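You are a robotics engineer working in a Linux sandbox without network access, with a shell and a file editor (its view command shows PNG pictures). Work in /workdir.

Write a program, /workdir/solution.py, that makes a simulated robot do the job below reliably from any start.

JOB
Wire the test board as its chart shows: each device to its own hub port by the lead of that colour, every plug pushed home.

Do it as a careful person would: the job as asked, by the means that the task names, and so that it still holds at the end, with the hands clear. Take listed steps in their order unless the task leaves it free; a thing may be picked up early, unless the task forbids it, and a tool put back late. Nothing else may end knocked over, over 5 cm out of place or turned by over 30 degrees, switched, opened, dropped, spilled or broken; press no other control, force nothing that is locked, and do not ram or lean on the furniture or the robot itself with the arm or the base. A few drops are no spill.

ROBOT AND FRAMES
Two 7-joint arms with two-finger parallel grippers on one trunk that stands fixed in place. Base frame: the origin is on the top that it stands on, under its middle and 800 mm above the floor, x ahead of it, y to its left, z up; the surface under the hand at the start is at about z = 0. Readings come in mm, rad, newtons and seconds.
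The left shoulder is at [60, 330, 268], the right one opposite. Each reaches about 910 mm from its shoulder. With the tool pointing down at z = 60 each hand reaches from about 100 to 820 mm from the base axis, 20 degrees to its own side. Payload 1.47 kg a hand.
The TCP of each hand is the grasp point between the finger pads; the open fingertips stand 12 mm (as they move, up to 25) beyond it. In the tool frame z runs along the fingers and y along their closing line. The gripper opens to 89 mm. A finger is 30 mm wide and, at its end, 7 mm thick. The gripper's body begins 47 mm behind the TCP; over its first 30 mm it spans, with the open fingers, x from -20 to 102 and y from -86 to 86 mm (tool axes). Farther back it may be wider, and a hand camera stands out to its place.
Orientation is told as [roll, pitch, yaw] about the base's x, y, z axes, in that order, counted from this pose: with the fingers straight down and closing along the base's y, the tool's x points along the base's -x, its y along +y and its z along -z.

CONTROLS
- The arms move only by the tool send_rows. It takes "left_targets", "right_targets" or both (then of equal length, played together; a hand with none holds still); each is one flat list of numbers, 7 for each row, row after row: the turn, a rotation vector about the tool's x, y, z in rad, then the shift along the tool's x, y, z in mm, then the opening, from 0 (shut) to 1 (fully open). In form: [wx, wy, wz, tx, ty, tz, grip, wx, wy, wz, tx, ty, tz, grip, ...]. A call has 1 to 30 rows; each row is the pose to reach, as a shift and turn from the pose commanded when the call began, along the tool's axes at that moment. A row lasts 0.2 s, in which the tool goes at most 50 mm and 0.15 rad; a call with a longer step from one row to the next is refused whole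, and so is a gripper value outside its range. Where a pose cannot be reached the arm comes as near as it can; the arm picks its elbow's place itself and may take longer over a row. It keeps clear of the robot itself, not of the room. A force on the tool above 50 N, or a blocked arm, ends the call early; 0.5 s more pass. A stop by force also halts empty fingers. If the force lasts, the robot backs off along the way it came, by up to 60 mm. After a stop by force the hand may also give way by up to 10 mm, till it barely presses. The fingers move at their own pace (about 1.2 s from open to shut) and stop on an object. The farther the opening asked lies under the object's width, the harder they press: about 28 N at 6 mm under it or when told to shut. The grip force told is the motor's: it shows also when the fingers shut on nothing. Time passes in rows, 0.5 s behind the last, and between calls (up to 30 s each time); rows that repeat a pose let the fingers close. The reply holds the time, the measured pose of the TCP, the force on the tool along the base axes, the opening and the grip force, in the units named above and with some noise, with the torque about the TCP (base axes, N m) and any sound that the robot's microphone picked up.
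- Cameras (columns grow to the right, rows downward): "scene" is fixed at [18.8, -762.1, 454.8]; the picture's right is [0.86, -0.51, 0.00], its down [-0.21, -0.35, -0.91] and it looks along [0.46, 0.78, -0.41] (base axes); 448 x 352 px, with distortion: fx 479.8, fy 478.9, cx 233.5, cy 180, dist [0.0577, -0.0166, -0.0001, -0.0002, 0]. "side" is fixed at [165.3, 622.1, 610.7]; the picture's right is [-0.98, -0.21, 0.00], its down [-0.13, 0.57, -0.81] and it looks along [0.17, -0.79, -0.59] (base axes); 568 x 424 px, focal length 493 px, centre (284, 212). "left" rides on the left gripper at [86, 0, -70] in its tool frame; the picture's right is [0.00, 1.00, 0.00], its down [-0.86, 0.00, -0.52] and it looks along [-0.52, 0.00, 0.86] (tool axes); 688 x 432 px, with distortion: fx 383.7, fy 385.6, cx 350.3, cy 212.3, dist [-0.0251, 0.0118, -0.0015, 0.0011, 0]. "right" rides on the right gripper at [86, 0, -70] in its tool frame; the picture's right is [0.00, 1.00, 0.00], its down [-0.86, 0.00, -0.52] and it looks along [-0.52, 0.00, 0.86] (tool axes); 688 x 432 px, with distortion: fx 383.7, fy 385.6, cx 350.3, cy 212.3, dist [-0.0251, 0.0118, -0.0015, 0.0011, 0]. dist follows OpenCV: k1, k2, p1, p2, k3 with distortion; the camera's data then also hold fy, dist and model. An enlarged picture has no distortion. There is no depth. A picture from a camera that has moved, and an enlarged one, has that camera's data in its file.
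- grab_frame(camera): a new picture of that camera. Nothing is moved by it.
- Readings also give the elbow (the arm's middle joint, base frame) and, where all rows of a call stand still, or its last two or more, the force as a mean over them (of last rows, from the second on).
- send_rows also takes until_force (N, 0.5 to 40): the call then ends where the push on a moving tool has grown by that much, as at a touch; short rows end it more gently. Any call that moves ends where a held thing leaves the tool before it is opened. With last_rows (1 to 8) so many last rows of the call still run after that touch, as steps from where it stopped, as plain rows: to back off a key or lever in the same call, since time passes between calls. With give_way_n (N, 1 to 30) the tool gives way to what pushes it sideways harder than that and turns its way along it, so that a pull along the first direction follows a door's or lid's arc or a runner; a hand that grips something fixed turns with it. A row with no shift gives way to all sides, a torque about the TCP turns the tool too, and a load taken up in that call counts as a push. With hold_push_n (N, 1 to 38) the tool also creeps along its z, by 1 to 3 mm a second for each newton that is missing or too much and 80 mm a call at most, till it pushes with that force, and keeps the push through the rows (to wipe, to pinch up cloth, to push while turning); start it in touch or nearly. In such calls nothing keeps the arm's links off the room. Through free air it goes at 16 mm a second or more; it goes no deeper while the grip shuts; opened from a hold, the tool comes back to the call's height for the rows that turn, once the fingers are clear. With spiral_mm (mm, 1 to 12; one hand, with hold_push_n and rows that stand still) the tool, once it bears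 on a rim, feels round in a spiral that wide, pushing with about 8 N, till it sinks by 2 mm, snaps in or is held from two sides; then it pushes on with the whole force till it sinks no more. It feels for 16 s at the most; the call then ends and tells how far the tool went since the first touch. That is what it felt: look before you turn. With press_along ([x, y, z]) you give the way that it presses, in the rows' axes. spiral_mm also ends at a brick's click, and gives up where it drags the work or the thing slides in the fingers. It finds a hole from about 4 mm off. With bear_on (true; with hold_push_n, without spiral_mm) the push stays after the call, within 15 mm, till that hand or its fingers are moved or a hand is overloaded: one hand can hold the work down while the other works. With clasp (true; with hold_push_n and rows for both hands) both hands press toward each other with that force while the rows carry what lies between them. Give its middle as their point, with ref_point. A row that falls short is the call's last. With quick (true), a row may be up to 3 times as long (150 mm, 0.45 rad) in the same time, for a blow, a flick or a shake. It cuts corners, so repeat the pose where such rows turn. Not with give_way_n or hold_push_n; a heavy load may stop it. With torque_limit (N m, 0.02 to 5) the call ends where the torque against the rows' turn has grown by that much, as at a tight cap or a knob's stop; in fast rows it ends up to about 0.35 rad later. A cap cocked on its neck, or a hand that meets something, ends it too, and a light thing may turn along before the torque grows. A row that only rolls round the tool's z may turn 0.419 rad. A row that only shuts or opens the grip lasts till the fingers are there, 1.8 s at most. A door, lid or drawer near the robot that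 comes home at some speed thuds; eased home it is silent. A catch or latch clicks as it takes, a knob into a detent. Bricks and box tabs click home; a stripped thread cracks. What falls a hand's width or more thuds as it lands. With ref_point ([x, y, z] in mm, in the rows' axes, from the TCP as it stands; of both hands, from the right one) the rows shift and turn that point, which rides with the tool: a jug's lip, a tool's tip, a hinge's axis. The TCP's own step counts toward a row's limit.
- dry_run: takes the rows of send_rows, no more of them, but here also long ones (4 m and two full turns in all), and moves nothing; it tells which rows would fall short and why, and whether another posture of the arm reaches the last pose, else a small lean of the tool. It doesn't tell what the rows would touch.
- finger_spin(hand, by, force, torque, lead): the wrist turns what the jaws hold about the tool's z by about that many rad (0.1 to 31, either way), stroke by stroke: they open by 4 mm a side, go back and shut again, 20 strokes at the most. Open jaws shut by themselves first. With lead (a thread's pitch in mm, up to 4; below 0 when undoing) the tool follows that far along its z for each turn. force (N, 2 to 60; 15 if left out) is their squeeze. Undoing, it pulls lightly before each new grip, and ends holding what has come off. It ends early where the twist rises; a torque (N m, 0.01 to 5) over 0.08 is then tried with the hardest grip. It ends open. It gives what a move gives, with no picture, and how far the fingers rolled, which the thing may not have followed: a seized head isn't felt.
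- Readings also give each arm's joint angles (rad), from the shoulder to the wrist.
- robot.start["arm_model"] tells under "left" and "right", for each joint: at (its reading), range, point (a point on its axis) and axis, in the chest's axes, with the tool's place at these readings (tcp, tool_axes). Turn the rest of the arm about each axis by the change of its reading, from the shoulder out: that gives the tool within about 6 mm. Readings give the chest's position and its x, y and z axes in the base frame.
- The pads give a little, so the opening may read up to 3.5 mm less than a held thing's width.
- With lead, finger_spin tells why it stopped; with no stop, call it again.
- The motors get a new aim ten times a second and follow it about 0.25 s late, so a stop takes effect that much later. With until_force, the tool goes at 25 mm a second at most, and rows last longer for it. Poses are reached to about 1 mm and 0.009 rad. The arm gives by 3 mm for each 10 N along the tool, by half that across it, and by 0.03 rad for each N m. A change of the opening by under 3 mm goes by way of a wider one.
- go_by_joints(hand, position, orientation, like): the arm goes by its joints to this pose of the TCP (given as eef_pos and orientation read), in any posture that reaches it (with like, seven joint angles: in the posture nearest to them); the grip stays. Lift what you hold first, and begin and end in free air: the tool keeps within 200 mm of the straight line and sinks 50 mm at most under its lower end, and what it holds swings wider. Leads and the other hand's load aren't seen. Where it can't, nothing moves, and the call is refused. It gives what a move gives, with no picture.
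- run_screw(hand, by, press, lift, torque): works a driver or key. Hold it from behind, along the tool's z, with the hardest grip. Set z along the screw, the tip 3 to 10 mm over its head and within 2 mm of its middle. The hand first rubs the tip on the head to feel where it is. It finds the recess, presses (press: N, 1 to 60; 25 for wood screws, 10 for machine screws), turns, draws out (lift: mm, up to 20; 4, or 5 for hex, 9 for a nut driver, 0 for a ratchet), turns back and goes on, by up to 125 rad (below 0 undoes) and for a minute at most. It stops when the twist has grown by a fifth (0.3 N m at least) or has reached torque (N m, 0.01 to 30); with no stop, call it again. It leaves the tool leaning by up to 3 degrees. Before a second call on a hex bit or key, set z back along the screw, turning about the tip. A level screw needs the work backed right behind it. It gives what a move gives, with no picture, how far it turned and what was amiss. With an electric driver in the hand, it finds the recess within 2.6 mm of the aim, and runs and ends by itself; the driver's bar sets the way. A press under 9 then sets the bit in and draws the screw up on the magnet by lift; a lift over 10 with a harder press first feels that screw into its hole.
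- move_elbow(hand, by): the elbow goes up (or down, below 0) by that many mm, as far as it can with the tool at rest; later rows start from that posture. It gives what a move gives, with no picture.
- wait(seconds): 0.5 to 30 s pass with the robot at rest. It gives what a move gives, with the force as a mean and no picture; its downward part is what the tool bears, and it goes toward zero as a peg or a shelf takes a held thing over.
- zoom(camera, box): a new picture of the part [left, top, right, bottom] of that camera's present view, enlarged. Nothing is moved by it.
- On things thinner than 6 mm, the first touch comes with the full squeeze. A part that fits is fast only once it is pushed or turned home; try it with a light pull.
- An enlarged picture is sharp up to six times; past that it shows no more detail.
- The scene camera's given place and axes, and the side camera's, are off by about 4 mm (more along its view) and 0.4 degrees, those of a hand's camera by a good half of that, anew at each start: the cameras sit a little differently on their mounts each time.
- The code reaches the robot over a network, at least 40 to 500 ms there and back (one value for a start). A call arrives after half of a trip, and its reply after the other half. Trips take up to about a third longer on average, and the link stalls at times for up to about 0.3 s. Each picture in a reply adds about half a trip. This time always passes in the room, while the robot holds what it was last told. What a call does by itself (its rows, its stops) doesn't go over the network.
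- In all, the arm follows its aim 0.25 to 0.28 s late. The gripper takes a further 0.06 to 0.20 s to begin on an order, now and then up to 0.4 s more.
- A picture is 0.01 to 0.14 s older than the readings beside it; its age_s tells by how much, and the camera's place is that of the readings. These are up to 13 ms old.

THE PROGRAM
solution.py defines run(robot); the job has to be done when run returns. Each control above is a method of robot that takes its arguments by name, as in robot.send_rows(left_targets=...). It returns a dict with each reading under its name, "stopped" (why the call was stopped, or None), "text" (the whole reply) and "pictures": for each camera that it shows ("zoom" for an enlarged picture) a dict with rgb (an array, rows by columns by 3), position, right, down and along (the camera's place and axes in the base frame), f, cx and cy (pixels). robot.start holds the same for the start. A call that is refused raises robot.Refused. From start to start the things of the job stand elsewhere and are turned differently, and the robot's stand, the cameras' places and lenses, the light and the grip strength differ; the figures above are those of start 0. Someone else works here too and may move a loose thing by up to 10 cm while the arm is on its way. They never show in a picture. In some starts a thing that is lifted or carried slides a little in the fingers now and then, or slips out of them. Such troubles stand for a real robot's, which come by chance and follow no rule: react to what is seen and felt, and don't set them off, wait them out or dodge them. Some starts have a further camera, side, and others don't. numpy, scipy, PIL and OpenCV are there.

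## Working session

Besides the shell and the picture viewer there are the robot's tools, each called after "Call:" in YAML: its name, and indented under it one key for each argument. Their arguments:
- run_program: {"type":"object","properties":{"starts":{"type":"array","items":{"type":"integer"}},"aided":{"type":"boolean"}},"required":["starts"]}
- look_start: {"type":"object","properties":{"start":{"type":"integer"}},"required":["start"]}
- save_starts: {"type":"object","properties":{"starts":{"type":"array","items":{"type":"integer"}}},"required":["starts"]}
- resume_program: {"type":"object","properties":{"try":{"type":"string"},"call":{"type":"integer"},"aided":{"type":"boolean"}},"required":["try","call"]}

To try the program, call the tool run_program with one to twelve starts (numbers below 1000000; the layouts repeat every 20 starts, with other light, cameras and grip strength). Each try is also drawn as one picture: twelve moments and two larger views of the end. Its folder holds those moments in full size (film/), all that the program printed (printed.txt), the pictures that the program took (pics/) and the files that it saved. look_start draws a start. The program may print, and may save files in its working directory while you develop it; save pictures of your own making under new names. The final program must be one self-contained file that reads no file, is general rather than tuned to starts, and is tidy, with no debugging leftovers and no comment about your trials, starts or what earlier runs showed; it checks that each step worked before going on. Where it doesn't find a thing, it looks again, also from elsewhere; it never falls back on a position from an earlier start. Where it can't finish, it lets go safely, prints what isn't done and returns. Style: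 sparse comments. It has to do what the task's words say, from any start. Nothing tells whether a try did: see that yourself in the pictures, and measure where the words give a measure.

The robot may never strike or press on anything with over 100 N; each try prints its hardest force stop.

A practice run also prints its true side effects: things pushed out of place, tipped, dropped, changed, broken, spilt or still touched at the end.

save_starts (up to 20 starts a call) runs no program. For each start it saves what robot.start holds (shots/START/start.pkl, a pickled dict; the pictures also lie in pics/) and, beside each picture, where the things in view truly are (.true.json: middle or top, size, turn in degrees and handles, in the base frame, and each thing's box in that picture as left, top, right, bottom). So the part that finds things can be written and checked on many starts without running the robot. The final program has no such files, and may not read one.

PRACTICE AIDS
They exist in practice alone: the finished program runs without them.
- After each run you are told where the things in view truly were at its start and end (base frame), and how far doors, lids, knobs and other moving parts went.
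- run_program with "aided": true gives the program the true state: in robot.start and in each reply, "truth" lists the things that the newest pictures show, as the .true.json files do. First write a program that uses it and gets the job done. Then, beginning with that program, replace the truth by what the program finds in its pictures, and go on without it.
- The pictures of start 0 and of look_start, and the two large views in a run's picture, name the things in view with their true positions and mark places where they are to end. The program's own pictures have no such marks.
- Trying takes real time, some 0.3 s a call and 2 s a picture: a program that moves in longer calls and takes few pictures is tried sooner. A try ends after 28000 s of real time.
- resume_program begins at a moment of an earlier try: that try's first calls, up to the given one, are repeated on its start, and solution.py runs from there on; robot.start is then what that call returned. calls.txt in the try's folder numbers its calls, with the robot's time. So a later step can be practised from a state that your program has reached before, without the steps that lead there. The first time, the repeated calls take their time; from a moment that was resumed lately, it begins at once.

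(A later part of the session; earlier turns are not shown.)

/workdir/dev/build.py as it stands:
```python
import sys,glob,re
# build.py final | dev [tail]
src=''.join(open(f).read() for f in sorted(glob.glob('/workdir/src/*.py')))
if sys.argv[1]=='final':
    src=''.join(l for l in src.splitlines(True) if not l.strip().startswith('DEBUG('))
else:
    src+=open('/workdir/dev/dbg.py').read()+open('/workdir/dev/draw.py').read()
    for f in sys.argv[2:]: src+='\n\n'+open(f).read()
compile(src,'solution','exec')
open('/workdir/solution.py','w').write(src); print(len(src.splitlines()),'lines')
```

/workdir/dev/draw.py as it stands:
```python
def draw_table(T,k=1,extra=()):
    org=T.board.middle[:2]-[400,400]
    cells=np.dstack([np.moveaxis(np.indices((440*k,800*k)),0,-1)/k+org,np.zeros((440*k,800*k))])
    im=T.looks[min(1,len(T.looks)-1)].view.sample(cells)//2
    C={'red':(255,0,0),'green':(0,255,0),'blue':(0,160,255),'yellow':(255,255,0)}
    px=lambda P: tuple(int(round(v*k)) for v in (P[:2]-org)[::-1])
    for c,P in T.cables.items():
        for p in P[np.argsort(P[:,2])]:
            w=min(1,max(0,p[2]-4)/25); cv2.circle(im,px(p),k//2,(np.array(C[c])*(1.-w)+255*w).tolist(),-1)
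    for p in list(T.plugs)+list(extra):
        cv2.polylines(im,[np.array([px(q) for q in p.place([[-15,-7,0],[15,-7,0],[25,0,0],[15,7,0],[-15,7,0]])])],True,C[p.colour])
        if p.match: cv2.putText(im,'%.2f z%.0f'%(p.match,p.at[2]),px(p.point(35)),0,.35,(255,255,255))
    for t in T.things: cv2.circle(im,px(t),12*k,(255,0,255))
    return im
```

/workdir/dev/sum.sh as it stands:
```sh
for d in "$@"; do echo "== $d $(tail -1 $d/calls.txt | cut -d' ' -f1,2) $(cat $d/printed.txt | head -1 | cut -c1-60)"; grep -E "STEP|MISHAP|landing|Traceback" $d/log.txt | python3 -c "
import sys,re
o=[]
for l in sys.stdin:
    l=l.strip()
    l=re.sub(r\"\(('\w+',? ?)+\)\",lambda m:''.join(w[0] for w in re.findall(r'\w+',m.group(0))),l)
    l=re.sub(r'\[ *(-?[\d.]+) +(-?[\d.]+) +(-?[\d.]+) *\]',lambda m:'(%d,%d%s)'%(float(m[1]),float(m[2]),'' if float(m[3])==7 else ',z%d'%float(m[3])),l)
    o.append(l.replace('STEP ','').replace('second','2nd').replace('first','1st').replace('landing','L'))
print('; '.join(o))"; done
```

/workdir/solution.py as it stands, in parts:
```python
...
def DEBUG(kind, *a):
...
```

```bash
cd /workdir; bash dev/sum.sh runs/026_* | cut -c1-420; echo; grep -h "^mouth" runs/026_*/log.txt | awk '{print $2}' | sort -n | tr '\n' ' '; echo; grep -c spiral_mm runs/026_*/log.txt; grep -h "^seated" runs/026_*/log.txt | grep -vc snap; grep -h -B4 -A3 "spiral_mm" runs/026_*/log.txt | cut -c1-250 | head -40
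```

```text
== runs/026_start500 239 618.1 All four leads are wired as the chart shows, every plug push
1st brgy (342,-156); aside yellow (387,-278) (387,-386); 1st brgy (342,-157); aside yellow (398,-216) (398,-336); 1st brgy (342,-156); L 7 (354,-134) 0.53; 2nd b (332,-141); 1st rgy (343,-38); L 6 (344,-4) 0.7; 2nd r (323,-32); 1st gy (337,161); L 4 (344,76) 0.55; 2nd g (321,66); 1st y (383,-389); L 3 (344,165) 0.75; 2nd y (340,163)
== runs/026_start501 239 622.9 All four leads are wired as the chart shows, every plug push
1st brgy (340,-178); aside yellow (352,-311) (352,-385); 1st brgy (340,-178); aside yellow (330,-251) (349,-335); 1st brgy (340,-178); L 7 (345,-117) 0.59; 2nd b (321,-127); 1st rgy (355,-16); L 6 (345,-3) 0.7; 2nd r (329,-8); 1st gy (393,190,z9); L 4 (345,77) 0.55; 2nd g (317,63); 1st y (355,-385); L 3 (345,167) 0.75; 2nd y (341,166)
== runs/026_start502 240 608.0 All four leads are wired as the chart shows, every plug push
1st brgy (407,-159); aside yellow (323,-285) (350,-384); 1st brgy (407,-158); aside yellow (295,-227) (350,-334); 1st brgy (406,-159); L 7 (345,-132) 0.53; 2nd b (321,-135); 1st rgy (339,-44); L 6 (345,-10) 0.67; 2nd r (324,-16); 1st gy (362,143); L 4 (344,78) 0.55; 2nd g (314,64); 1st y (345,-383); L 3 (344,168) 0.75; 2nd y (339,168)
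== runs/026_start503 241 623.7 All four leads are wired as the chart shows, every plug push
1st brgy (343,-126); aside yellow (313,-275) (349,-385); 1st brgy (344,-126); aside yellow (282,-219) (349,-335); 1st brgy (344,-126); L 7 (344,-117) 0.59; 2nd b (319,-125); 1st rgy (395,46); L 6 (354,-19) 0.64; 2nd r (340,-22); 1st gy (368,143); L 4 (344,77) 0.55; 2nd g (316,60); 1st y (354,-385); L 3 (343,167) 0.75; 2nd y (341,165)
== runs/026_start505 237 594.0 All four leads are wired as the chart shows, every plug push
1st brgy (334,-153); aside yellow (309,-276) (348,-384); 1st brgy (334,-153); aside yellow (322,-213) (348,-334); 1st brgy (334,-153); L 7 (343,-116) 0.59; 2nd b (320,-124); 1st rgy (382,0); L 6 (344,-2) 0.7; 2nd r (327,-6); 1st gy (408,116); L 4 (344,78) 0.55; 2nd g (324,69); 1st y (352,-383); L 3 (344,167) 0.75; 2nd y (339,166)
== runs/026_start507 239 620.4 All four leads are wired as the chart shows, every plug push
1st brgy (364,-142); aside yellow (290,-287) (350,-384); 1st brgy (364,-143); aside yellow (319,-226) (350,-334); 1st brgy (363,-142); L 7 (345,-124) 0.56; 2nd b (318,-131); 1st rgy (389,-35); L 6 (345,-2) 0.7; 2nd r (326,-9); 1st gy (367,99); L 4 (345,78) 0.55; 2nd g (323,79); 1st y (345,-384); L 3 (345,168) 0.75; 2nd y (342,168)
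== runs/026_start510 239 639.8 All four leads are wired as the chart shows, every plug push
1st brgy (365,-184); aside yellow (360,-330) (359,-384); 1st brgy (365,-184); aside yellow (359,-266) (359,-334); 1st brgy (365,-184); L 7 (344,-149) 0.47; 2nd b (321,-152); 1st rgy (377,-58); L 6 (344,-2) 0.7; 2nd r (326,-12); 1st gy (332,186); L 4 (344,78) 0.55; 2nd g (314,65); 1st y (366,-385); L 3 (344,167) 0.75; 2nd y (343,169)
== runs/026_start513 238 638.9 All four leads are wired as the chart shows, every plug push
1st brgy (312,-132); aside yellow (365,-266) (365,-334); 1st brgy (317,-137); aside yellow (361,-199) (361,-284); 1st brgy (332,-198); L 7 (345,-66) 0.59; 2nd b (330,-66,z10); 1st rgy (406,26); L 6 (355,23) 0.61; 2nd r (347,23); 1st gy (295,70); L 4 (345,128) 0.55; 2nd g (329,130); 1st y (330,-277); L 3 (345,218) 0.75; 2nd y (351,222)
== runs/026_start514 258 678.9 All four leads are wired as the chart shows, every plug push
1st brgy (335,-273); aside yellow (301,-395) (349,-485); 1st brgy (334,-278); aside yellow (354,-338) (354,-435); 1st brgy (341,-279); L 7 (334,-233) 0.53; 2nd b (306,-233,z10); 1st rgy (378,-146); L 6 (344,-103) 0.7; 2nd r (327,-124); 1st gy (300,-39); L 4 (344,-22) 0.55; 2nd g (325,-26); 1st y (311,-401); L 3 (344,67) 0.75; 2nd y (347,59); press 5
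== runs/026_start516 241 669.1 All four leads are wired as the chart shows, every plug push
1st brgy (333,-172); aside yellow (302,-333) (349,-435); 1st brgy (333,-172); aside yellow (304,-268) (349,-385); 1st brgy (333,-172); L 7 (345,-167) 0.59; 2nd b (321,-174); 1st rgy (393,13); L 6 (345,-53) 0.7; 2nd r (332,-58); 1st gy (322,111); L 4 (345,27) 0.55; 2nd g (311,7); 1st y (344,-435); L 3 (345,116) 0.75; 2nd y (340,112)
== runs/026_start518 221 606.5 All four leads are wired as the chart shows, every plug push
1st brgy (399,-179); aside yellow (293,-252) (350,-385); 1st brgy (400,-180); L 7 (285,-109) 0.62; 2nd b (272,-125); 1st rgy (380,-48); L 6 (345,-3) 0.7; 2nd r (327,-13); 1st gy (334,137); L 4 (345,77) 0.55; 2nd g (316,55); 1st y (345,-385); L 3 (345,166) 0.75; 2nd y (348,176)
== runs/026_start519 238 694.8 All four leads are wired as the chart shows, every plug push
1st brgy (365,-64); aside yellow (327,-236) (349,-334); 1st brgy (365,-63); aside yellow (347,-175) (349,-284); 1st brgy (365,-64); L 7 (344,-66) 0.59; 2nd b (327,-69); 1st rgy (402,63); L 6 (344,47) 0.7; 2nd r (332,49); 1st gy (312,213); L 4 (344,128) 0.55; 2nd g (312,113); 1st y (352,-332); L 3 (344,217) 0.75; 2nd y (342,221)

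5.1 5.2 5.3 5.4 5.4 5.5 5.5 5.5 5.5 5.7 5.7 5.7 5.7 5.8 5.8 5.8 5.9 5.9 5.9 5.9 5.9 6.0 6.0 6.0 6.1 6.1 6.2 6.2 6.2 6.2 6.2 6.2 6.2 6.2 6.2 6.3 6.3 6.3 6.3 6.3 6.3 6.3 6.3 6.3 6.3 6.4 6.4 6.4 6.4 6.4 6.4 6.4 6.4 6.5 6.5 6.5 6.5 6.5 6.6 6.6 6.6 6.6 6.6 6.6 6.6 6.6 6.6 6.7 6.7 6.7 6.7 6.7 6.8 6.8 6.8 6.9 6.9 7.0 7.0 7.0 7.0 7.1 7.1 7.2 7.2 7.3 7.3 7.4 7.5 7.5 7.6 7.7 7.8 7.9 8.0 9.3 
runs/026_start500/log.txt:0
runs/026_start501/log.txt:0
runs/026_start502/log.txt:0
runs/026_start503/log.txt:0
runs/026_start505/log.txt:0
runs/026_start507/log.txt:0
runs/026_start510/log.txt:0
runs/026_start513/log.txt:0
runs/026_start514/log.txt:1
runs/026_start516/log.txt:0
runs/026_start518/log.txt:0
runs/026_start519/log.txt:0
1
   mv 233.0 r [ 431.1 -217.1   64.9] rpy [-0.    0.01  0.  ] err [-3.5 -0.1 -0.5] [ 1. 12. -2.] F [-8.7 -0.7  3.1] w 14.9 {'until_force': 14.0} 
mouth 7.5 9.3
   mv 235.3 r [ 446.1 -217.1   64.9] rpy [-0.    0.05  0.01] err [-16.4  -0.1  -4.4] [  4.  52. -10.] F [-31.4   0.3   8.1] w 14.5 {'until_force': 25.0} 
   mv 236.2 r [ 427.7 -217.2   60.5] rpy [0. 0. 0.] err [-0.  -1.3  0.2] [-2.  4. -1.] F [-2.2  0.8  0.5] w 14.5  
   mv 253.7 r [ 427.7 -217.9   60.6] rpy [-0.    0.04  0.  ] err [5.6 0.8 8.6] [ 5. 40.  1.] F [-3.4 -0.3 -0.3] w 14.2 {'hold_push_n': 15, 'spiral_mm': 5, 'press_along': [-1, 0, 0]} ['the right tool went since the first touch: [5.4, 1.6, 8.9]', 'stop
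   mv 255.7 r [ 446.1 -217.1   69.2] rpy [-0.    0.05  0.  ] err [-11.8  -0.2   0.2] [ 0. 12. -3.] F [-1.   0.  -0.2] w 14.2 {'until_force': 25.0} ["stopped in row 7 (right hand): the force on the tool changed by as much as was asked; the commanded p
seated  [-0.76 -0.19  4.46]
   mv 256.6 r [ 434.3 -217.3   69.4] rpy [-0.    0.04  0.  ] err [-0.4 -0.1 -0.3] [  0. -14.   0.] F [-0.9  1.  -0.8] w 14.2  
```

View /workdir/runs/026_start514/film.png

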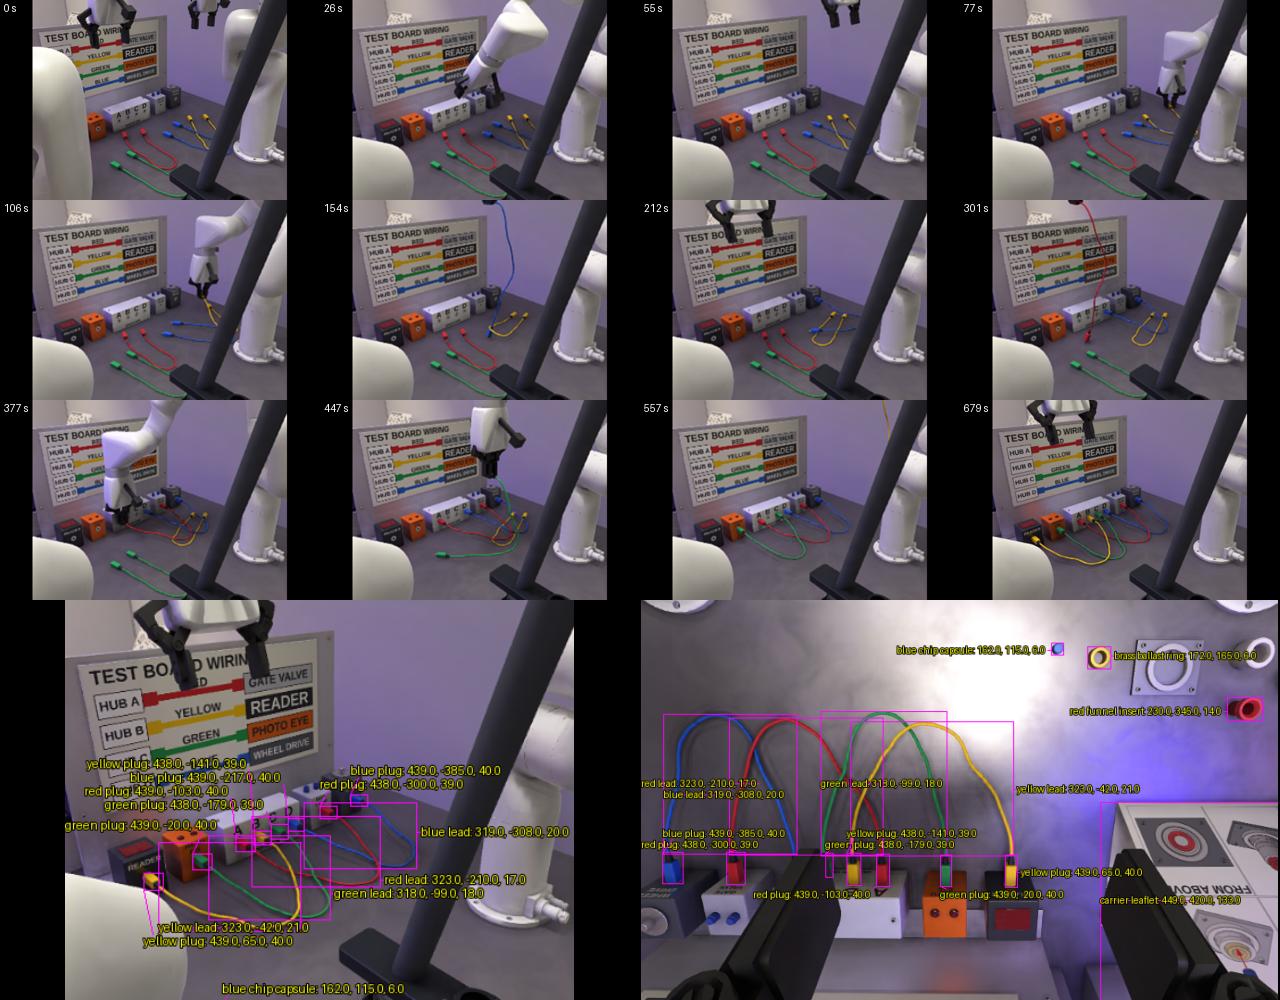

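```bash
cd /workdir; rm -rf dev/src_v7; cp -r src dev/src_v7; python3 dev/build.py final; awk 'length>120' solution.py | wc -l; grep -nE "DEBUG|open\(|pickle|truth|print\(|TODO" solution.py; python3 -m pyflakes solution.py 2>&1 | head; sed -n 147,420p solution.py
```

```text
1228 lines
0
1226:        print("All four leads are wired as the chart shows, every plug pushed home.")
1228:        print(f"Stopped, {trouble}; {job.undone()}.")
python3.13: No module named pyflakes

def socket_likeness(grey, step):
    """Correlation of a front view with a dark hole in a light ring."""
    n = int(RING_RADIUS / step) + 1
    radius = np.hypot(*np.mgrid[-n:n + 1, -n:n + 1]) * step
    weight = (radius < RING_RADIUS - 1.2) / np.maximum(radius, HOLE_RADIUS)
    weight = (weight / weight.sum()).astype(np.float32)
    pattern = np.clip((radius - HOLE_RADIUS) / 2.4 + .5, 0, 1)
    pattern -= (pattern * weight).sum()
    pattern /= np.sqrt((pattern ** 2 * weight).sum())
    mean = cv2.filter2D(grey, -1, weight)
    spread = np.maximum(cv2.filter2D(grey * grey, -1, weight) - mean ** 2, 0) + (.1 * mean + 2) ** 2
    return cv2.filter2D(grey, -1, (pattern * weight).astype(np.float32)) / np.sqrt(spread)


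def find_socket_row(view):
    """Rough places of the best straight row of sockets, from left to right."""
    best, best_total = np.zeros((0, 3)), 0.
    for ahead in (215., 245., 280., 320., 365.):
        middle = np.array([view.at[0] + ahead, view.at[1], USUAL_SOCKET_HEIGHT])
        plane = upright_plane(middle, 0., 420., 110., 90., .7)
        score = socket_likeness(brightness(view.sample(plane)), .7) * view.sees(plane, 6)
        rows, cols = (index[:30] for index in peaks(score, .55, 25))
        if len(rows) < 4:
            continue
        spots = view.at_height(view.project(plane[rows, cols]), USUAL_SOCKET_HEIGHT)
        for a, b in itertools.combinations(spots, 2):
            run = b - a
            if abs(run[1]) < 100 or abs(run[0]) > .6 * abs(run[1]):
                continue
            on_line = np.nonzero(abs((spots - a) @ np.cross(UP, run)) < 3 * np.linalg.norm(run))[0][:8]
            total = (score[rows, cols][on_line] - .4).sum()
            if total > best_total:
                best, best_total = spots[on_line], total
    return best[np.argsort(-best[:, 1])]


def sight_socket(view, near, yaw, reach=11.):
    """The pixel of the socket that lies near the given point, or None."""
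    step = .25
    plane = upright_plane(near, yaw, reach + 9, reach + 9, reach + 9, step)
    score = socket_likeness(brightness(view.sample(plane)), step)
    edge = int(9 / step)
    inner = score[edge:-edge, edge:-edge]
    row, col = np.array(np.unravel_index(inner.argmax(), inner.shape)) + edge
    if score[row, col] < .7 or not view.sees(plane[row - 30:row + 31:30, col - 30:col + 31:30], 1).all():
        return None
    top = np.clip(score[row - 4:row + 5, col - 4:col + 5] - score[row, col] + .04, 0, None)
    return view.project((plane[row - 4:row + 5, col - 4:col + 5] * top[..., None]).sum((0, 1)) / top.sum())


def row_yaw(sockets):
    run = sockets[0] - sockets[-1]
    return float(np.arctan2(-run[0], run[1]))


def adjust(views, sockets, mount):
    """Fits the sockets' places and the camera's mount to all sightings; also gives their mean miss in px."""
    yaw = row_yaw(sockets)
    sightings = []
    for view in views:
        pixels = [sight_socket(view.remounted(mount), socket, yaw) for socket in sockets]
        seen = [i for i, pixel in enumerate(pixels) if pixel is not None]
        if seen:
            sightings.append((view, seen, np.array([pixels[i] for i in seen])))
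    counts = np.bincount([i for _, seen, _ in sightings for i in seen], minlength=len(sockets))

    def misses(values):
        places = values[6:].reshape(-1, 3)
        return [(view.remounted(values[:6]).project(places[seen]) - pixels).ravel() for view, seen, pixels in sightings]

    def residuals(values):
        places = values[6:].reshape(-1, 3)
        off_row = places - places.mean(0)
        return np.r_[np.concatenate(misses(values)) / .25, values[:3] / 2.5, values[3:6] / .005,
                     off_row @ heading(row_yaw(places)) / .5, off_row[:, 2] / .5, (places - sockets).ravel() / 50]

    if not sightings:
        return sockets, mount, counts, np.inf
    scale = np.r_[np.ones(3), np.full(3, .003), np.ones(sockets.size)]
    fit = least_squares(residuals, np.r_[mount, sockets.ravel()], x_scale=scale, loss="soft_l1", f_scale=2.).x
    return fit[6:].reshape(-1, 3), fit[:6], counts, float(np.abs(np.concatenate(misses(fit))).mean())


def hub_ports(sockets):
    """Indices of the four sockets that stand closest together."""
    first = min(range(len(sockets) - 3), key=lambda i: np.linalg.norm(sockets[i + 3] - sockets[i]))
    return list(range(first, first + 4))


def words(grey):
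    """The words of a line of print, each with a narrow margin and with the height of its letters."""
    contrast = abs(grey - np.median(grey[[0, -1]]))
    ink = contrast > np.percentile(contrast, 97) / 2
    rows = np.nonzero(ink.mean(1) > .08)[0]
    if len(rows) < 8:
        raise Trouble("a label of the chart can't be read")
    height, margin = np.ptp(rows) + 1, (np.ptp(rows) + 1) // 5
    cols = np.nonzero(ink[rows].any(0))[0]
    runs = np.split(cols, np.nonzero(np.diff(cols) > .33 * height)[0] + 1)
    padded = np.pad(grey, margin, constant_values=np.median(grey[[0, -1]]))
    return [(padded[rows[0]:rows[-1] + 2 * margin + 1, run[0]:run[-1] + 2 * margin + 1], height)
            for run in runs if np.ptp(run) > .5 * height]


def print_likeness(wanted, face):
    """How well all the wanted words are found on a face, in letters of one size."""
    best = 0.
    for size in np.geomspace(10, 40, 36):
        scaled = [cv2.resize(word, None, fx=size / height, fy=size / height, interpolation=cv2.INTER_AREA)
                  for word, height in wanted]
        if scaled and all(np.less(word.shape, face.shape).all() for word in scaled):
            best = max(best, np.mean([cv2.matchTemplate(face, word, cv2.TM_CCOEFF_NORMED).max() for word in scaled]))
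    return best


def chart_rows(view, sockets):
    """For each colour, the two ends of its line on the chart, on a plane behind the sockets."""
    yaw = row_yaw(sockets)
    plane = upright_plane(sockets.mean(0) + 90 * heading(yaw), yaw, 300., -50., 380., 1.)
    shares = colour_shares(view.sample(plane))
    rows = {}
    for colour, share in zip(COLOURS, shares):
        labels, _ = ndimage.label(ndimage.binary_opening(share > .5, np.ones((2, 9))))
        lines = [(r, c) for r, c in ndimage.find_objects(labels) if c.stop - c.start > 5.5 * (r.stop - r.start)
                 and c.stop - c.start > 80]
        if lines:
            r, c = max(lines, key=lambda box: box[1].stop - box[1].start)
            rows[colour] = plane[(r.start + r.stop) // 2, [c.start, c.stop - 1]]
    if len(rows) < len(COLOURS) or np.ptp([(ends - sockets[0]) @ heading(yaw + np.pi / 2)
                                           for ends in rows.values()], axis=0).max() > 8:
        raise Trouble("the chart's four lines aren't all in view")
    return rows


def read_chart(chart_view, face_views, sockets):
    """For each colour, the indices of its hub port and of its device's socket."""
    rows, yaw = chart_rows(chart_view, sockets), row_yaw(sockets)
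    left = heading(yaw + np.pi / 2)
    ports = hub_ports(sockets)
    devices = [i for i in range(len(sockets)) if i not in ports]

    def face(i):
        plane = upright_plane(sockets[i], yaw, 18 if i in ports else 34, -7, 42, .5)
        views = [view for view in face_views if view.sees(plane[::20, ::20]).all()] or face_views
        return brightness(max(views, key=lambda view: view.detail(sockets[i], yaw)).sample(plane))

    faces = [face(i) for i in range(len(sockets))]
    port_scores, device_scores = [], []
    for start, end in (rows[colour] for colour in COLOURS):
        unit = np.linalg.norm(end - start) / 130
        labels = [upright_plane(middle, yaw, half * unit, 9.5 * unit, 9.5 * unit, .25)
                  for middle, half in ((start + 25 * unit * left, 22), (end - 56 * unit * left, 52))]
        port, device = (words(brightness(chart_view.sample(label))) for label in labels)
        port_scores.append([print_likeness(port[-1:], faces[i]) for i in ports])
        device_scores.append([print_likeness(device, faces[i]) for i in devices])
    choices = []
    for scores in map(np.array, (port_scores, device_scores)):
        chosen = linear_sum_assignment(-scores)
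        if scores[chosen].min() < .68:
            raise Trouble("the chart's labels don't match those of the board")
        choices.append(chosen[1])
    return {colour: (ports[port], devices[device]) for colour, port, device in zip(COLOURS, *choices)}

def ramp(value, low, high):
    return np.clip((value - low) / (high - low), 0, 1)


def tints(rgb):
    top = rgb.max(-1) + 15
    return (rgb[..., 0] - rgb[..., 1]) / top, (rgb[..., 1] - rgb[..., 2]) / top


def colour_shares(rgb):
    """How much each pixel shows of each lead colour."""
    rg, gb = tints(cv2.GaussianBlur(rgb.astype(np.float32), (0, 0), .7))
    # Violet glare takes the warmth out of what lies in it.
    warmth = gb - .6 * np.minimum(tints(cv2.medianBlur(rgb, 71).astype(np.float32))[1] + .15, 0)
    red = ramp(rg, .2, .55) * ramp(warmth, .2, .1)
    yellow = ramp(warmth, .02, .36) * ramp(rg, .44, .34) * ramp(rg, -.2, -.1)
    green = ramp(rg, 0., -.34) * ramp(gb - rg, -.05, .1)
    blue = ramp(rg, .05, -.11) * ramp(gb, -.1, -.3) * ramp(rg - gb, .03, .13)
    # Green on a violet table has a blue fringe.
    blue *= 1 - cv2.dilate(ramp(green, .2, .5), np.ones((5, 5)))
    return np.stack([red, yellow, green, blue])


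def level_distance(a, b):
    return np.linalg.norm((a - b)[..., :2], axis=-1)


def grid(*axes):
    return np.array(list(itertools.product(*axes)), float)


def box_corners(low, high):
    return grid(*zip(low, high))


PLUG_BOX = box_corners([-HALF_BODY - 3, -8.5, -8.5], [HALF_BODY + 2, 8.5, 8.5])
PLUG_TOP = grid(np.arange(SLEEVE_END, PIN_TIP, 2.), np.linspace(-1, 1, 5), [1.])
PLUG_TOP[:, 1:] *= np.select([PLUG_TOP[:, :1] < -HALF_BODY, PLUG_TOP[:, :1] > HALF_BODY], [4.5, 2.5], HALF_WIDTH)


def coloured_spots(sight):
    """Points of a plug that show its colour to an eye in that direction, and their areas as seen."""
    along, across = np.linspace(-13.8, 13.8, 15), np.linspace(-5.8, 5.8, 7)
    end = grid([np.sign(sight[0]) * HALF_BODY], across, across)
    depth, radius = (np.arange(12.), np.linspace(5.2, 3.4, 12)) if sight[0] < 0 else (np.arange(10.), 2.5)
    off_axis = end[:, None, 1:] + depth[:, None] * sight[1:] / max(abs(sight[0]), .01)
    faces = [end[(np.linalg.norm(off_axis, axis=2) > radius).all(1)],
             grid(along, [np.sign(sight[1]) * 6.7], across), grid(along, across, [6.7])]
    cable = grid(SLEEVE_END - np.arange(1., 10., 2.), [-1.1, 1.1], [0.])
    areas = np.r_[np.repeat(abs(sight), [len(face) for face in faces]), np.full(len(cable), np.hypot(*sight[1:]))]
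    return np.concatenate(faces + [cable]), areas / areas.sum()


class Plug:
    """A plug by the middle of its body; `rise` lifts the pin."""
    width, behind = 2 * HALF_WIDTH, 0.

    def __init__(self, colour, at, yaw, rise=0., match=0.):
        self.colour, self.at, self.yaw, self.rise, self.match = colour, np.array(at, float), wrap(yaw), rise, match
        along = heading(yaw) * np.cos(rise) + UP * np.sin(rise)
        self.axes = np.array([along, heading(yaw + np.pi / 2), UP * np.cos(rise) - heading(yaw) * np.sin(rise)])

    def place(self, points):
        return self.at + np.asarray(points, float) @ self.axes

    def point(self, along):
        return self.at + along * self.axes[0]


class CablePiece(Plug):
    """A piece of cable that stands in for the plug that it lies `behind`."""
    width = 2 * CABLE_RADIUS

    def __init__(self, plug, points):
        middle = points.mean(0) * [1, 1, 0] + GRIP_DEPTH * UP
        way = np.linalg.svd((points - middle)[:, :2], full_matrices=False)[2][0]
        way *= np.sign(way @ (plug.at - middle)[:2])
        super().__init__(plug.colour, middle, np.arctan2(way[1], way[0]))
        self.behind = level_distance(middle, plug.at)


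class ColourView:
    """A view's lead colours, and which of its pixels the fingers leave free."""

    def __init__(self, view, opening):
        self.view, self.shares = view, colour_shares(view.rgb)
        self.free = np.ones(view.rgb.shape[:2], np.float32)
        reach = FINGERTIP if opening < 60 else 14.
        for side in (-1, 1):
            finger = box_corners([-16, side * opening / 2, -40], [17, side * (opening / 2 + 10), reach])
            links = box_corners([-16, side * opening / 2, -40], [17, side * (opening / 2 + 32), reach - 50])
            self.blank(view.tool_at + np.r_[finger, links] @ view.tool.T)

    def blank(self, corners):
        """Takes a known body out of what is left to explain."""
        cv2.fillConvexPoly(self.free, cv2.convexHull(self.view.project(corners).round().astype(np.int32)), 0.)

    def shows(self, point):
        return self.view.sees(point, 5) and self.free[tuple(self.view.project(point)[::-1].astype(int))] > 0

    def matcher(self, near):
        """A function that tells how well a plug, and variants of its pose, fit the picture."""
        view, index = self.view, COLOURS.index(near.colour)
        distance = np.linalg.norm(near.at - view.at)
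        votes = (2 * self.shares[index] - 1) * (1 - np.delete(self.shares, index, 0).max(0)) * self.free
        votes = cv2.GaussianBlur(votes, (0, 0), .6 * view.focal[0] / distance)

        def match(plug, changes):
            sight = view.at - plug.at
            spots, areas = coloured_spots(plug.axes @ sight / np.linalg.norm(sight))
```

```bash
cd /workdir; sed -n 420,612p solution.py; echo ......; sed -n '/^class Hand/,$p' solution.py | sed -n '105,300p'
```

```text
            spots, areas = coloured_spots(plug.axes @ sight / np.linalg.norm(sight))
            turned = spots + np.cross(changes[:, None, 3:], spots)
            points = plug.place(changes[:, None, :3] + turned)
            nearness = distance / np.linalg.norm(points[:, 0] - view.at, axis=1)
            return view.sample(points, votes) @ areas * nearness ** .5

        return match


def climb(plug, score, steps):
    """The best pose near the plug's; `steps` are its first shifts and turns along the plug's axes."""
    changes = grid(*[(0, -step, step) if step else (0,) for step in steps])
    for _ in range(24):
        scores = score(plug, changes)
        best = changes[scores.argmax()]
        plug = Plug(plug.colour, plug.place(best[:3]), plug.yaw + best[5], plug.rise - best[4], scores.max())
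        if not best.any():
            changes = changes / 2
            if changes.max() < .1:
                break
    return plug


def fit_plug(looks, near, any_yaw=False, flat=True):
    """The plug pose near the given one that fits the looks best; it is taken to lie flat unless they object."""
    matchers = [look.matcher(near) for look in looks if look.shows(near.at)]
    if not matchers:
        return Plug(near.colour, near.at, near.yaw)

    def score(plug, changes):
        lift = plug.at[2] + changes[:, 2] - HALF_WIDTH
        return np.mean([match(plug, changes) for match in matchers], 0) - flat * np.where(lift < 0, -.03, .002) * lift

    steps = [2., 2., 2. * (len(matchers) > 1), 0, 0, .12]
    if any_yaw:
        changes = grid([-5, 0, 5], [-3, 0, 3], [0], [0], [0], [0])
        near = max((Plug(near.colour, near.at, yaw) for yaw in np.arange(-np.pi, np.pi, np.pi / 10)),
                   key=lambda plug: score(plug, changes).max())
        near = climb(near, score, steps)
        back = climb(Plug(near.colour, near.at, near.yaw + np.pi), score, np.multiply(steps, .25))
        return max(near, back, key=lambda plug: plug.match)
    return climb(near, score, steps)


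class Table:
    """What lies in front of the board: plugs (the seated ones by socket), points of the cables, and small things."""

    def __init__(self, looks, board, seated):
        self.looks, self.board, self.seated = looks, board, seated
        self.arcs = [(a, b) for a, b in itertools.combinations(seated, 2) if seated[a].colour == seated[b].colour]
        for look in looks:
            look.blank(board.faces())
            for plug in seated.values():
                look.blank(plug.place(PLUG_BOX))
        self.loose = {colour: self.find_plugs(colour, 2 - sum(plug.colour == colour for plug in seated.values()))
                      for colour in COLOURS}
        self.plugs = list(itertools.chain(seated.values(), *self.loose.values()))
        for look in looks:
            for plug in self.plugs:
                look.blank(plug.place(PLUG_BOX))
        self.cables, self.blobs = {}, []
        for colour in COLOURS:
            self.trace(colour)
        self.things = [blob for blob in self.blobs if sum(level_distance(blob, other) < 10 for other in self.blobs) > 1
                       and all(level_distance(blob, plug.at) > 60 for plug in self.plugs)]

    def evidence(self, colour, blur):
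        """For each look, an image of the colour's share and of where that can be told."""
        index, images = COLOURS.index(colour), []
        for look in self.looks:
            known = cv2.erode(look.free * (1 - np.delete(look.shares, index, 0).max(0)), np.ones((2, 2)))
            images.append(np.dstack([cv2.GaussianBlur(look.shares[index] * look.free, (0, 0), blur), known]))
        return images

    def agreement(self, points, images):
        """How well the looks agree that the colour is at these points, and how many can tell."""
        shares, known = np.moveaxis([look.view.sample(points, image) for look, image in zip(self.looks, images)], -1, 0)
        witnesses = known.sum(0)
        return np.exp((np.log(shares + .04) * known).sum(0) / (witnesses + 1e-6)), witnesses

    def find_plugs(self, colour, wanted):
        if not wanted:
            return []
        gaps, sides = np.mgrid[6:400:2., -480:480:2.]
        cells = self.board.point(gaps[..., None], sides[..., None], 0.)
        images, heights, layers = self.evidence(colour, 3.), (9., 22., 36.), []
        for z in heights:
            agreed, witnesses = self.agreement(cells + z * UP, images)
            layers.append(agreed * (witnesses > (.5 if z < 10 else 1.5)) - .002 * (z - heights[0]))
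        level, thick = np.argmax(layers, 0), cv2.GaussianBlur(np.max(layers, 0), (0, 0), 1.2)
        found = []
        for row, col in list(zip(*peaks(thick, .42, 7)))[:wanted + 4]:
            near = Plug(colour, cells[row, col] + (heights[level[row, col]] - 2) * UP, 0.)
            if all(level_distance(near.at, other.at) > 12 for other in found):
                found.append(fit_plug(self.looks, near, any_yaw=True))
            if sum(plug.match > .7 for plug in found) >= wanted:
                break
        kept = []
        for plug in sorted(found, key=lambda plug: -plug.match):
            if plug.match > .4 and all(level_distance(plug.at, other.at) > 12 for other in kept):
                plug.at[2] = HALF_WIDTH if plug.at[2] < HALF_WIDTH + 2.6 else plug.at[2] - .7
                kept.append(plug)
        return kept[:wanted]

    def trace(self, colour):
        """Finds the height of each middle pixel of a cable by the other looks."""
        images, heights, found = self.evidence(colour, .8), np.arange(2., 80., 2.), [np.zeros((0, 3))]
        for look, image in zip(self.looks, images):
            share, view = image[..., 0], look.view
            labels, _ = ndimage.label(ndimage.binary_dilation(share > .3, iterations=2))
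            for label, box in enumerate(ndimage.find_objects(labels), 1):
                part = (labels[box] == label) & (share[box] > .3)
                if max(part.shape) < 30 and ndimage.distance_transform_edt(part).max() > 3.5:
                    middle = np.argwhere(part).mean(0) + [box[0].start, box[1].start]
                    self.blobs.append(view.at_height(middle[::-1], 6.)[0])
                    share[box][labels[box] == label] = 0
            rows, cols = np.nonzero((share > .3) & (share > .93 * cv2.dilate(share, np.ones((3, 3)))))
            if not len(rows):
                continue
            rays = view.rays(np.c_[cols, rows])
            points = view.at + rays[:, None] * ((heights - view.at[2]) / rays[:, 2:])[..., None]
            agreed, witnesses = self.agreement(points, images)
            score = agreed / share[rows, cols, None] * (witnesses > 1.5)
            lowest = (score > .88 * score.max(1, keepdims=True)).argmax(1)
            levels = np.minimum(lowest[:, None] + np.arange(3), len(heights) - 1)
            each = np.arange(len(rows))
            chosen = each, levels[each, np.take_along_axis(score, levels, 1).argmax(1)]
            found.append(points[chosen][score[chosen] > .7])
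        points = np.concatenate(found)
        self.cables[colour] = points[cKDTree(points).query_ball_point(points, 4., return_length=True) >= 7]

    def snares(self, colour):
        """Whether a small thing stands in or near the lead's loop."""
        cable = self.cables[colour]
        return any((level_distance(cable, thing) < 75).sum() > .1 * len(cable) for thing in self.things)

    def entangles(self, plug, spot):
        """Whether carrying the plug there would take it over a cable that its own runs under."""
        own = self.cables[plug.colour][:, :2]
        # Where a cable runs under another, it is seen to end.
        ends = [point for point, near in zip(own, cKDTree(own).query_ball_point(own, 8.))
                if level_distance(own[near].mean(0), point) > 3]
        others = [cKDTree(cable[:, :2]) for colour, cable in self.cables.items() if colour != plug.colour]
        return any(all(other.query(points)[0].min() < 6.5 for points in (ends, np.linspace(plug.at, spot)[:, :2]))
                   for other in others if ends)

    def room(self, points, moving):
        """How far the points are from all that lies here, but for the moving plugs and their cable."""
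        bodies = [cable for colour, cable in self.cables.items() if colour != moving[0].colour]
        bodies += [plug.place(PLUG_TOP) for plug in self.plugs if plug not in moving]
        bodies += [thing + 20 * heading(yaw)[None] for thing in self.things for yaw in range(6)]
        return cKDTree(np.concatenate(bodies + [np.zeros((1, 3))])[:, :2]).query(points[..., :2])[0]


class Board:
    def __init__(self, sockets):
        self.sockets, self.yaw = sockets, row_yaw(sockets)
        self.middle, self.half_length = (sockets[0] + sockets[-1]) / 2, np.linalg.norm(sockets[0] - sockets[-1]) / 2
        self.inward, self.left = heading(self.yaw), heading(self.yaw + np.pi / 2)
        sides = np.linspace(-1, 1, 81) * (self.half_length + 100)
        self.spots = self.point(*grid(np.arange(70, 201, 10), sides, [HALF_WIDTH]).T[..., None])

    def point(self, gap, side, z):
        """The point that far before the sockets, left of the row's middle and above the table."""
        return self.middle * [1, 1, 0] - gap * self.inward + side * self.left + z * UP

    def faces(self):
        """Corners of the room that the devices take up."""
        corners = box_corners([0, -self.half_length - 45, 0], [-90, self.half_length + 45, DEVICE_HEIGHT])
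        return self.point(*corners.T[..., None])

    def gap(self, points):
        return (self.middle - points) @ self.inward

    def side(self, points):
        return (points - self.middle) @ self.left

    def home(self, colour, socket):
        return Plug(colour, self.sockets[socket] - HALF_BODY * self.inward, self.yaw)

    def spanned(self, pairs, points, margin):
        """Which points lie within the arcs that leads make between these pairs of sockets."""
        within = np.zeros(np.shape(points)[:-1], bool)
        back = np.maximum(self.gap(points) - HALF_BODY + SLEEVE_END, 0)
        for pair in pairs:
            ends = self.side(self.sockets[list(pair)])
            half = np.ptp(ends) / 2
            depth = .96 * np.sqrt(max((LEAD_LENGTH / 2) ** 2 - half ** 2, 0))
            within |= np.hypot((self.side(points) - ends.mean()) / (half + margin), back / (depth + margin)) < 1
        return within



......
        self.move(camera_at - axes @ CAMERA_AT, axes, rest=2)
        return self.picture()


class Grasp:
    """How the fingers take a plug: `along` it from its middle, `skew` off its yaw, with `slack` to spare."""

    def __init__(self, plug, along=-5., skew=0., slack=11.):
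        self.plug, self.along, self.skew, self.slack = plug, along, skew, slack
        self.yaw, self.opening = plug.yaw + skew, abs(plug.width / np.cos(skew)) + abs(30 * np.tan(skew)) + slack
        self.tips, self.axes = plug.point(along) - GRIP_DEPTH * UP, tool_axes(yaw=self.yaw)
        self.at = self.tips + FINGERTIP * UP
        self.above, self.offset = self.at + HOVER * UP, np.array([along - plug.behind, 0., FINGERTIP - GRIP_DEPTH])
        self.reversed, self.tilted = np.cos(skew) < 0, False

    def of(self, plug):
        return Grasp(plug, self.along, self.skew, self.slack)

    def holding(self, plug):
        """The tool's pose that has the held plug at the place of this one."""
        # The wrist has more room to the right, so a reversed hand stops short of a half turn that way.
        return plug.place(self.offset), tool_axes(yaw=-2.5 if self.reversed else plug.yaw)

    def in_the_way(self, points):
        """How many points the fingers would meet, or shut in, on their way down; those they only brush count little."""
        ahead, aside, depth = ((points - self.tips) @ self.axes).T
        outside = (abs(aside) - self.opening / 2)[(abs(ahead) < 17) & (depth < -1)]
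        high = depth[(abs(ahead) < 17) & (depth < -1)] < -10
        return (outside < 8).sum() + .1 * (high & (outside < 15)).sum()

    def clears(self, board):
        half = self.opening / 2
        parts = [box_corners([-15, -half - 14, 0], [15, half + 14, 58]),
                 box_corners([-15, -half - 45, 58], [15, half + 45, 72]), box_corners([-20, -62, 72], [102, 62, 73])]
        corners = self.tips + np.concatenate(parts) * [1, 1, -1] @ self.axes.T
        return not np.any((board.gap(corners) < 3) & (corners[:, 2] < DEVICE_HEIGHT))


def hindrance(table, grasp):
    """How much is in a grasp's way; loose plugs weigh more than cables, and seated plugs and devices forbid it."""
    plug = grasp.plug
    if not grasp.clears(table.board) or any(grasp.in_the_way(other.place(PLUG_TOP)) for other in table.seated.values()):
        return np.inf
    points = [other.place(grid(SLEEVE_END - np.arange(0., 20.), [-2, 2], [1])) for other in table.seated.values()]
    for colour, cable in table.cables.items():
        along, aside, _ = ((cable - plug.at) @ plug.axes.T).T
        own = (colour == plug.colour) & (along < 20) & (along > -45) & (abs(aside) < 8)
        points += [cable[~own] + side * CABLE_RADIUS * plug.axes[1] + CABLE_RADIUS * UP for side in (-1, 1)]
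    plugs = sum(grasp.in_the_way(other.place(PLUG_TOP)) for other in table.plugs if other is not plug)
    return grasp.in_the_way(np.concatenate(points)) + 10 * plugs


def grasps(table, plug, tolerance):
    """Ways to take the plug with at most so much in their way, the best first."""
    toward_board, ways = np.sign(wrap(table.board.yaw - plug.yaw)), []
    for along, skew, slack in itertools.product((-5., -10.), (0., .17, .34), (11., 5.)):
        grasp = Grasp(plug, along, toward_board * skew, slack)
        count = hindrance(table, grasp)
        if count <= tolerance:
            ways.append((count + 2 * (along != -5) + 20 * skew + (slack != 11), grasp))
    return [grasp for _, grasp in sorted(ways, key=lambda way: way[0])]


def makeshift_grasps(table, colour, tolerance):
    """Holds that do to move a plug, though not to wire it: by an end or by its cable, either way round."""
    cable, holds = table.cables[colour], []
    for plug in table.loose[colour]:
        holds += [(plug, along) for along in (4., 13., 20., -14., -22.)]
        for point in cable[::12]:
            if 45 < level_distance(point, plug.at) < 90 and point[2] < 12:
                holds.append((CablePiece(plug, cable[level_distance(cable, point) < 12]), 0.))

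    def bother(grasp):
        trail = grasp.plug.place(grid(grasp.along - np.arange(15., 70., 5.), [0], [0]))
        crossed = table.room(trail, table.loose[colour]).min() < 6
        return abs(grasp.offset[0]) + 30 * grasp.reversed + 100 * crossed

    ways = [Grasp(part, along, skew, 9.) for part, along in holds for skew in (0., -np.pi)]
    return sorted((grasp for grasp in ways if hindrance(table, grasp) <= tolerance), key=bother)


def ways_out(table, colour, arcs):
    """Where a lead's plugs should go, the outer one first, so that these arcs won't come to lie on them."""
    board, plugs = table.board, table.loose[colour]
    if not any(board.spanned(arcs, plug.at, ARC_MARGIN) for plug in plugs):
        return []
    ends = board.side(board.sockets[np.ravel(arcs)])
    sense = np.sign(np.mean([board.side(plug.at) for plug in plugs]) - (ends.min() + ends.max()) / 2)
    ways = [(plug, board.point(min(board.gap(plug.at), 105), sense * ((sense * ends).max() + room), HALF_WIDTH))
            for plug, room in zip(sorted(plugs, key=lambda plug: -sense * board.side(plug.at)), ASIDE)]
    return [(plug, spot) for plug, spot in ways if sense * (board.side(spot) - board.side(plug.at)) > 15]


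def lead_orders(table, chart):
    """Orders for the loose leads, first those that lay least of them under leads that are wired."""
    board = table.board
    loose = [colour for colour in COLOURS if table.loose[colour] and not set(chart[colour]) & set(table.seated)]

    def burial(colour, later):
        arcs = [pair for other, pair in chart.items() if other != colour and other not in later]
        lead = np.r_[[plug.at for plug in table.loose[colour]], table.cables[colour]]
        shares = np.array([board.spanned([pair], lead, 15).mean() for pair in arcs])
        others = np.array([board.side(plug.at) for other in set(loose) - {colour} for plug in table.loose[other]])
        moves = [level_distance(plug.at, spot) / 600
                 + .3 * np.sum((others < board.side(plug.at)) != (others < board.side(spot)))
                 for plug, spot in ways_out(table, colour, arcs)]
        return shares.sum() + (shares > .03).sum() * (2 if table.snares(colour) else .3) + sum(moves)

    costs = {(colour, later): burial(colour, later) for colour in loose for count in range(len(loose))
             for later in map(frozenset, itertools.combinations(set(loose) - {colour}, count))}
    return sorted(itertools.permutations(loose),
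                  key=lambda order: sum(costs[colour, frozenset(order[i + 1:])] for i, colour in enumerate(order)))


def near_robot(points):
    return np.any([level_distance(points, body) < radius for body, radius in KEEP_OFF], 0)


def resting_place(table, plug, near, thrift=.12):
    """A free place to lay a plug down; each mm from the given point counts as `thrift` mm less room."""
    board = table.board
    room = np.min([table.room(board.spots + along * board.inward, [plug]) for along in (-25, 0, 20)], 0)
    merit = np.minimum(room, 45) - 15 * board.spanned(table.arcs, board.spots, 0)
    merit -= 1000 * near_robot(board.spots - plug.behind * board.inward)
    spot = board.spots[np.argmax(merit - thrift * level_distance(board.spots, near))]
    way = spot - plug.point(-150)
    return Plug(plug.colour, spot, board.yaw + np.clip(wrap(np.arctan2(way[1], way[0]) - board.yaw), -.5, .5))


def partner_side(table, plug):
    """The lead's other plug, and where it lies: from -1 (to the right of this one) to 1 (to its left)."""
    other = next((other for other in table.loose[plug.colour] if other is not plug), plug)
    return other, np.clip((other.at - plug.at) @ plug.axes[1] / 40, -1, 1)


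def landing(table, plug, pair):
    """The socket for a lead's held plug, and the place with most room for its other plug."""
    board, options = table.board, []
    for socket, other in (pair, pair[::-1]):
        spans = board.side(board.spots) - board.side(board.sockets[socket])
        sense = np.sign(board.side(board.sockets[other]) - board.side(board.sockets[socket]))
        fit = (sense * spans > 130) & (sense * spans < 290) & (board.gap(board.spots) > 95)
        merit = -.15 * level_distance(board.spots, board.sockets[other] - 110 * board.inward)
        # A lead lies flattest when it bends the way that it did before.
        merit += 5 * sense * partner_side(table, plug)[1]
        options += [(bonus, socket, Plug(plug.colour, spot, board.yaw + 1.4 * np.arcsin(span / LEAD_LENGTH)))
                    for bonus, spot, span in zip(merit[fit], board.spots[fit], spans[fit])]
    outlines = np.array([[place.point(along) for along in (-35, 0, 30)] for _, _, place in options])
    room = table.room(outlines, [other for other in table.plugs if other.colour == plug.colour]).min(1)
    return options[np.argmax(np.minimum(room, 65) + [option[0] for option in options])][1:]


def leaning(tips, yaw):
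    """The pose with the fingertips at that point; the tool leans outward where it can't reach upright."""
    out = (tips - RIGHT_SHOULDER) * [1, 1, 0]
    far = np.linalg.norm(out)
    lean = np.clip((np.hypot(far - 76, tips[2]) - 580) / 200, 0, .9)
    axes = Rotation.from_rotvec(lean * np.cross(out / far, UP)).as_matrix() @ tool_axes(yaw=yaw)
    return tips - FINGERTIP * axes[:, 2], axes


def drawn_back(start, yaw, back, z):
    """The point that far behind `start` at that height, or as far as the robot's own body leaves room."""
    for distance in np.arange(back, -100, -3):
        point = start - distance * heading(yaw)
        if not near_robot(point):
            break
    return np.r_[point[:2], z]


def lifting_path(table, grasp, start):
    """Peels the cable off the table without dragging it, till the other plug hangs free."""
    board, plug = table.board, grasp.plug
    other, side = partner_side(table, plug)
    # Carried well across its partner, the plug folds the loop open and away from a thing that stands in it.
    sideways = plug.axes[1] * side * (1 if table.snares(plug.colour) else .4)
    path = [leaning(drawn_back(start + across * sideways, plug.yaw, back, start[2] + rise), grasp.yaw)
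            for rise, back, across in PEEL]
    over = other.at + 40 * board.inward
    # A plug within a wired lead's arc is drawn out backward.
    back = max(220 - board.gap(over), 50) if board.spanned(table.arcs, other.at, 0) else 50
    return path + [leaning(drawn_back(over, board.yaw, back, 410), board.yaw),
                   leaning(drawn_back(over, board.yaw, back - 30, HANGING_HEIGHT), board.yaw)]


def laying_path(board, start, place):
    """Brings the hanging plug over its place, sets it down and pays the cable out behind it."""
    over = place.point(9) + HANGING_OFFSET * board.inward
    points = [drawn_back(over, place.yaw, back, z) for z, back in LAY]
    return [leaning(point, board.yaw) for point in [*np.linspace(start, points[0], 6)[1:], *points[1:]]]


class Job:
    def __init__(self, robot):
        self.robot, self.hand = robot, Hand(robot, "right")
        self.board = self.chart = self.table = None
```

```bash
cd /workdir; python3 - <<'E'
s=open('dev/build.py').read()
s=s.replace("""if not l.strip().startswith('DEBUG('))
""","""if not l.strip().startswith('DEBUG('))
    src=re.sub(r'\\n{2,}(?=def |class )','\\n\\n\\n',src)
""")
open('dev/build.py','w').write(s)
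E
python3 dev/build.py final; python3 - <<'E'
import ast,re,collections
src=open('/workdir/solution.py').read()
t=ast.parse(src)
names=collections.Counter(re.findall(r'[A-Za-z_]\w*',src))
defs=[n.name for n in ast.walk(t) if isinstance(n,(ast.FunctionDef,ast.ClassDef))]
print('defs used once',[d for d in defs if names[d]<2])
st=[n.id for n in ast.walk(t) if isinstance(n,ast.Name) and isinstance(n.ctx,ast.Store)]
print('names once',[d for d in set(st) if names[d]<2])
at=[n.attr for n in ast.walk(t) if isinstance(n,ast.Attribute) and isinstance(n.ctx,ast.Store)]
print('attrs once',[d for d in set(at) if names[d]<2])
for f in ast.walk(t):
    if isinstance(f,ast.FunctionDef):
        S={n.id for n in ast.walk(f) if isinstance(n,ast.Name) and isinstance(n.ctx,ast.Store)}|{a.arg for a in f.args.args}
        L={n.id for n in ast.walk(f) if isinstance(n,ast.Name) and isinstance(n.ctx,ast.Load)}
        if S-L-{'_','self'}: print(f.name,S-L)
print(re.findall(r'\n{4,}',src), max(map(len,src.splitlines())))
import numpy as np
from scipy.spatial import cKDTree
p=np.zeros((0,3)); print(p[cKDTree(p).query_ball_point(p,4.,return_length=True)>=7].shape, cKDTree(p[:,:2]).query(np.ones((3,2)))[0].min(), list(cKDTree(p[:,:2]).query_ball_point(p[:,:2],8.)))
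E
grep -nE "^\s*#" solution.py; md5sum solution.py; cp solution.py dev/final_v7.py
```

```text
1228 lines
defs used once []
names once []
attrs once []
[] 120
(0, 3) inf []
26:# A plug, along its axis from the middle of its body.
36:# Places of the camera before the sockets: gap, side, height, the side that it looks toward, and its lift.
43:# The arm is springy, so a push aims this far beyond home.
45:# Room that a waiting plug needs beside a wired lead, and how far out the two plugs of a waiting lead are laid.
47:# How much may lie in the way of the fingers, from a clean grasp to a last resort.
50:# Heights of a held plug with how far it has gone back (and across), as its lead is peeled off and laid down.
324:    # Violet glare takes the warmth out of what lies in it.
330:    # Green on a violet table has a blue fringe.
560:        # Where a cable runs under another, it is seen to end.
737:        # The wrist has more room to the right, so a reversed hand stops short of a half turn that way.
860:        # A lead lies flattest when it bends the way that it did before.
891:    # Carried well across its partner, the plug folds the loop open and away from a thing that stands in it.
896:    # A plug within a wired lead's arc is drawn out backward.
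964:        # A plug that has popped may stand out too little to be seen, so all of them are in doubt.
1034:        # A plug that is propped up on something fits the flat shape badly.
6236159b912e88f78839153809201d57  solution.py
```

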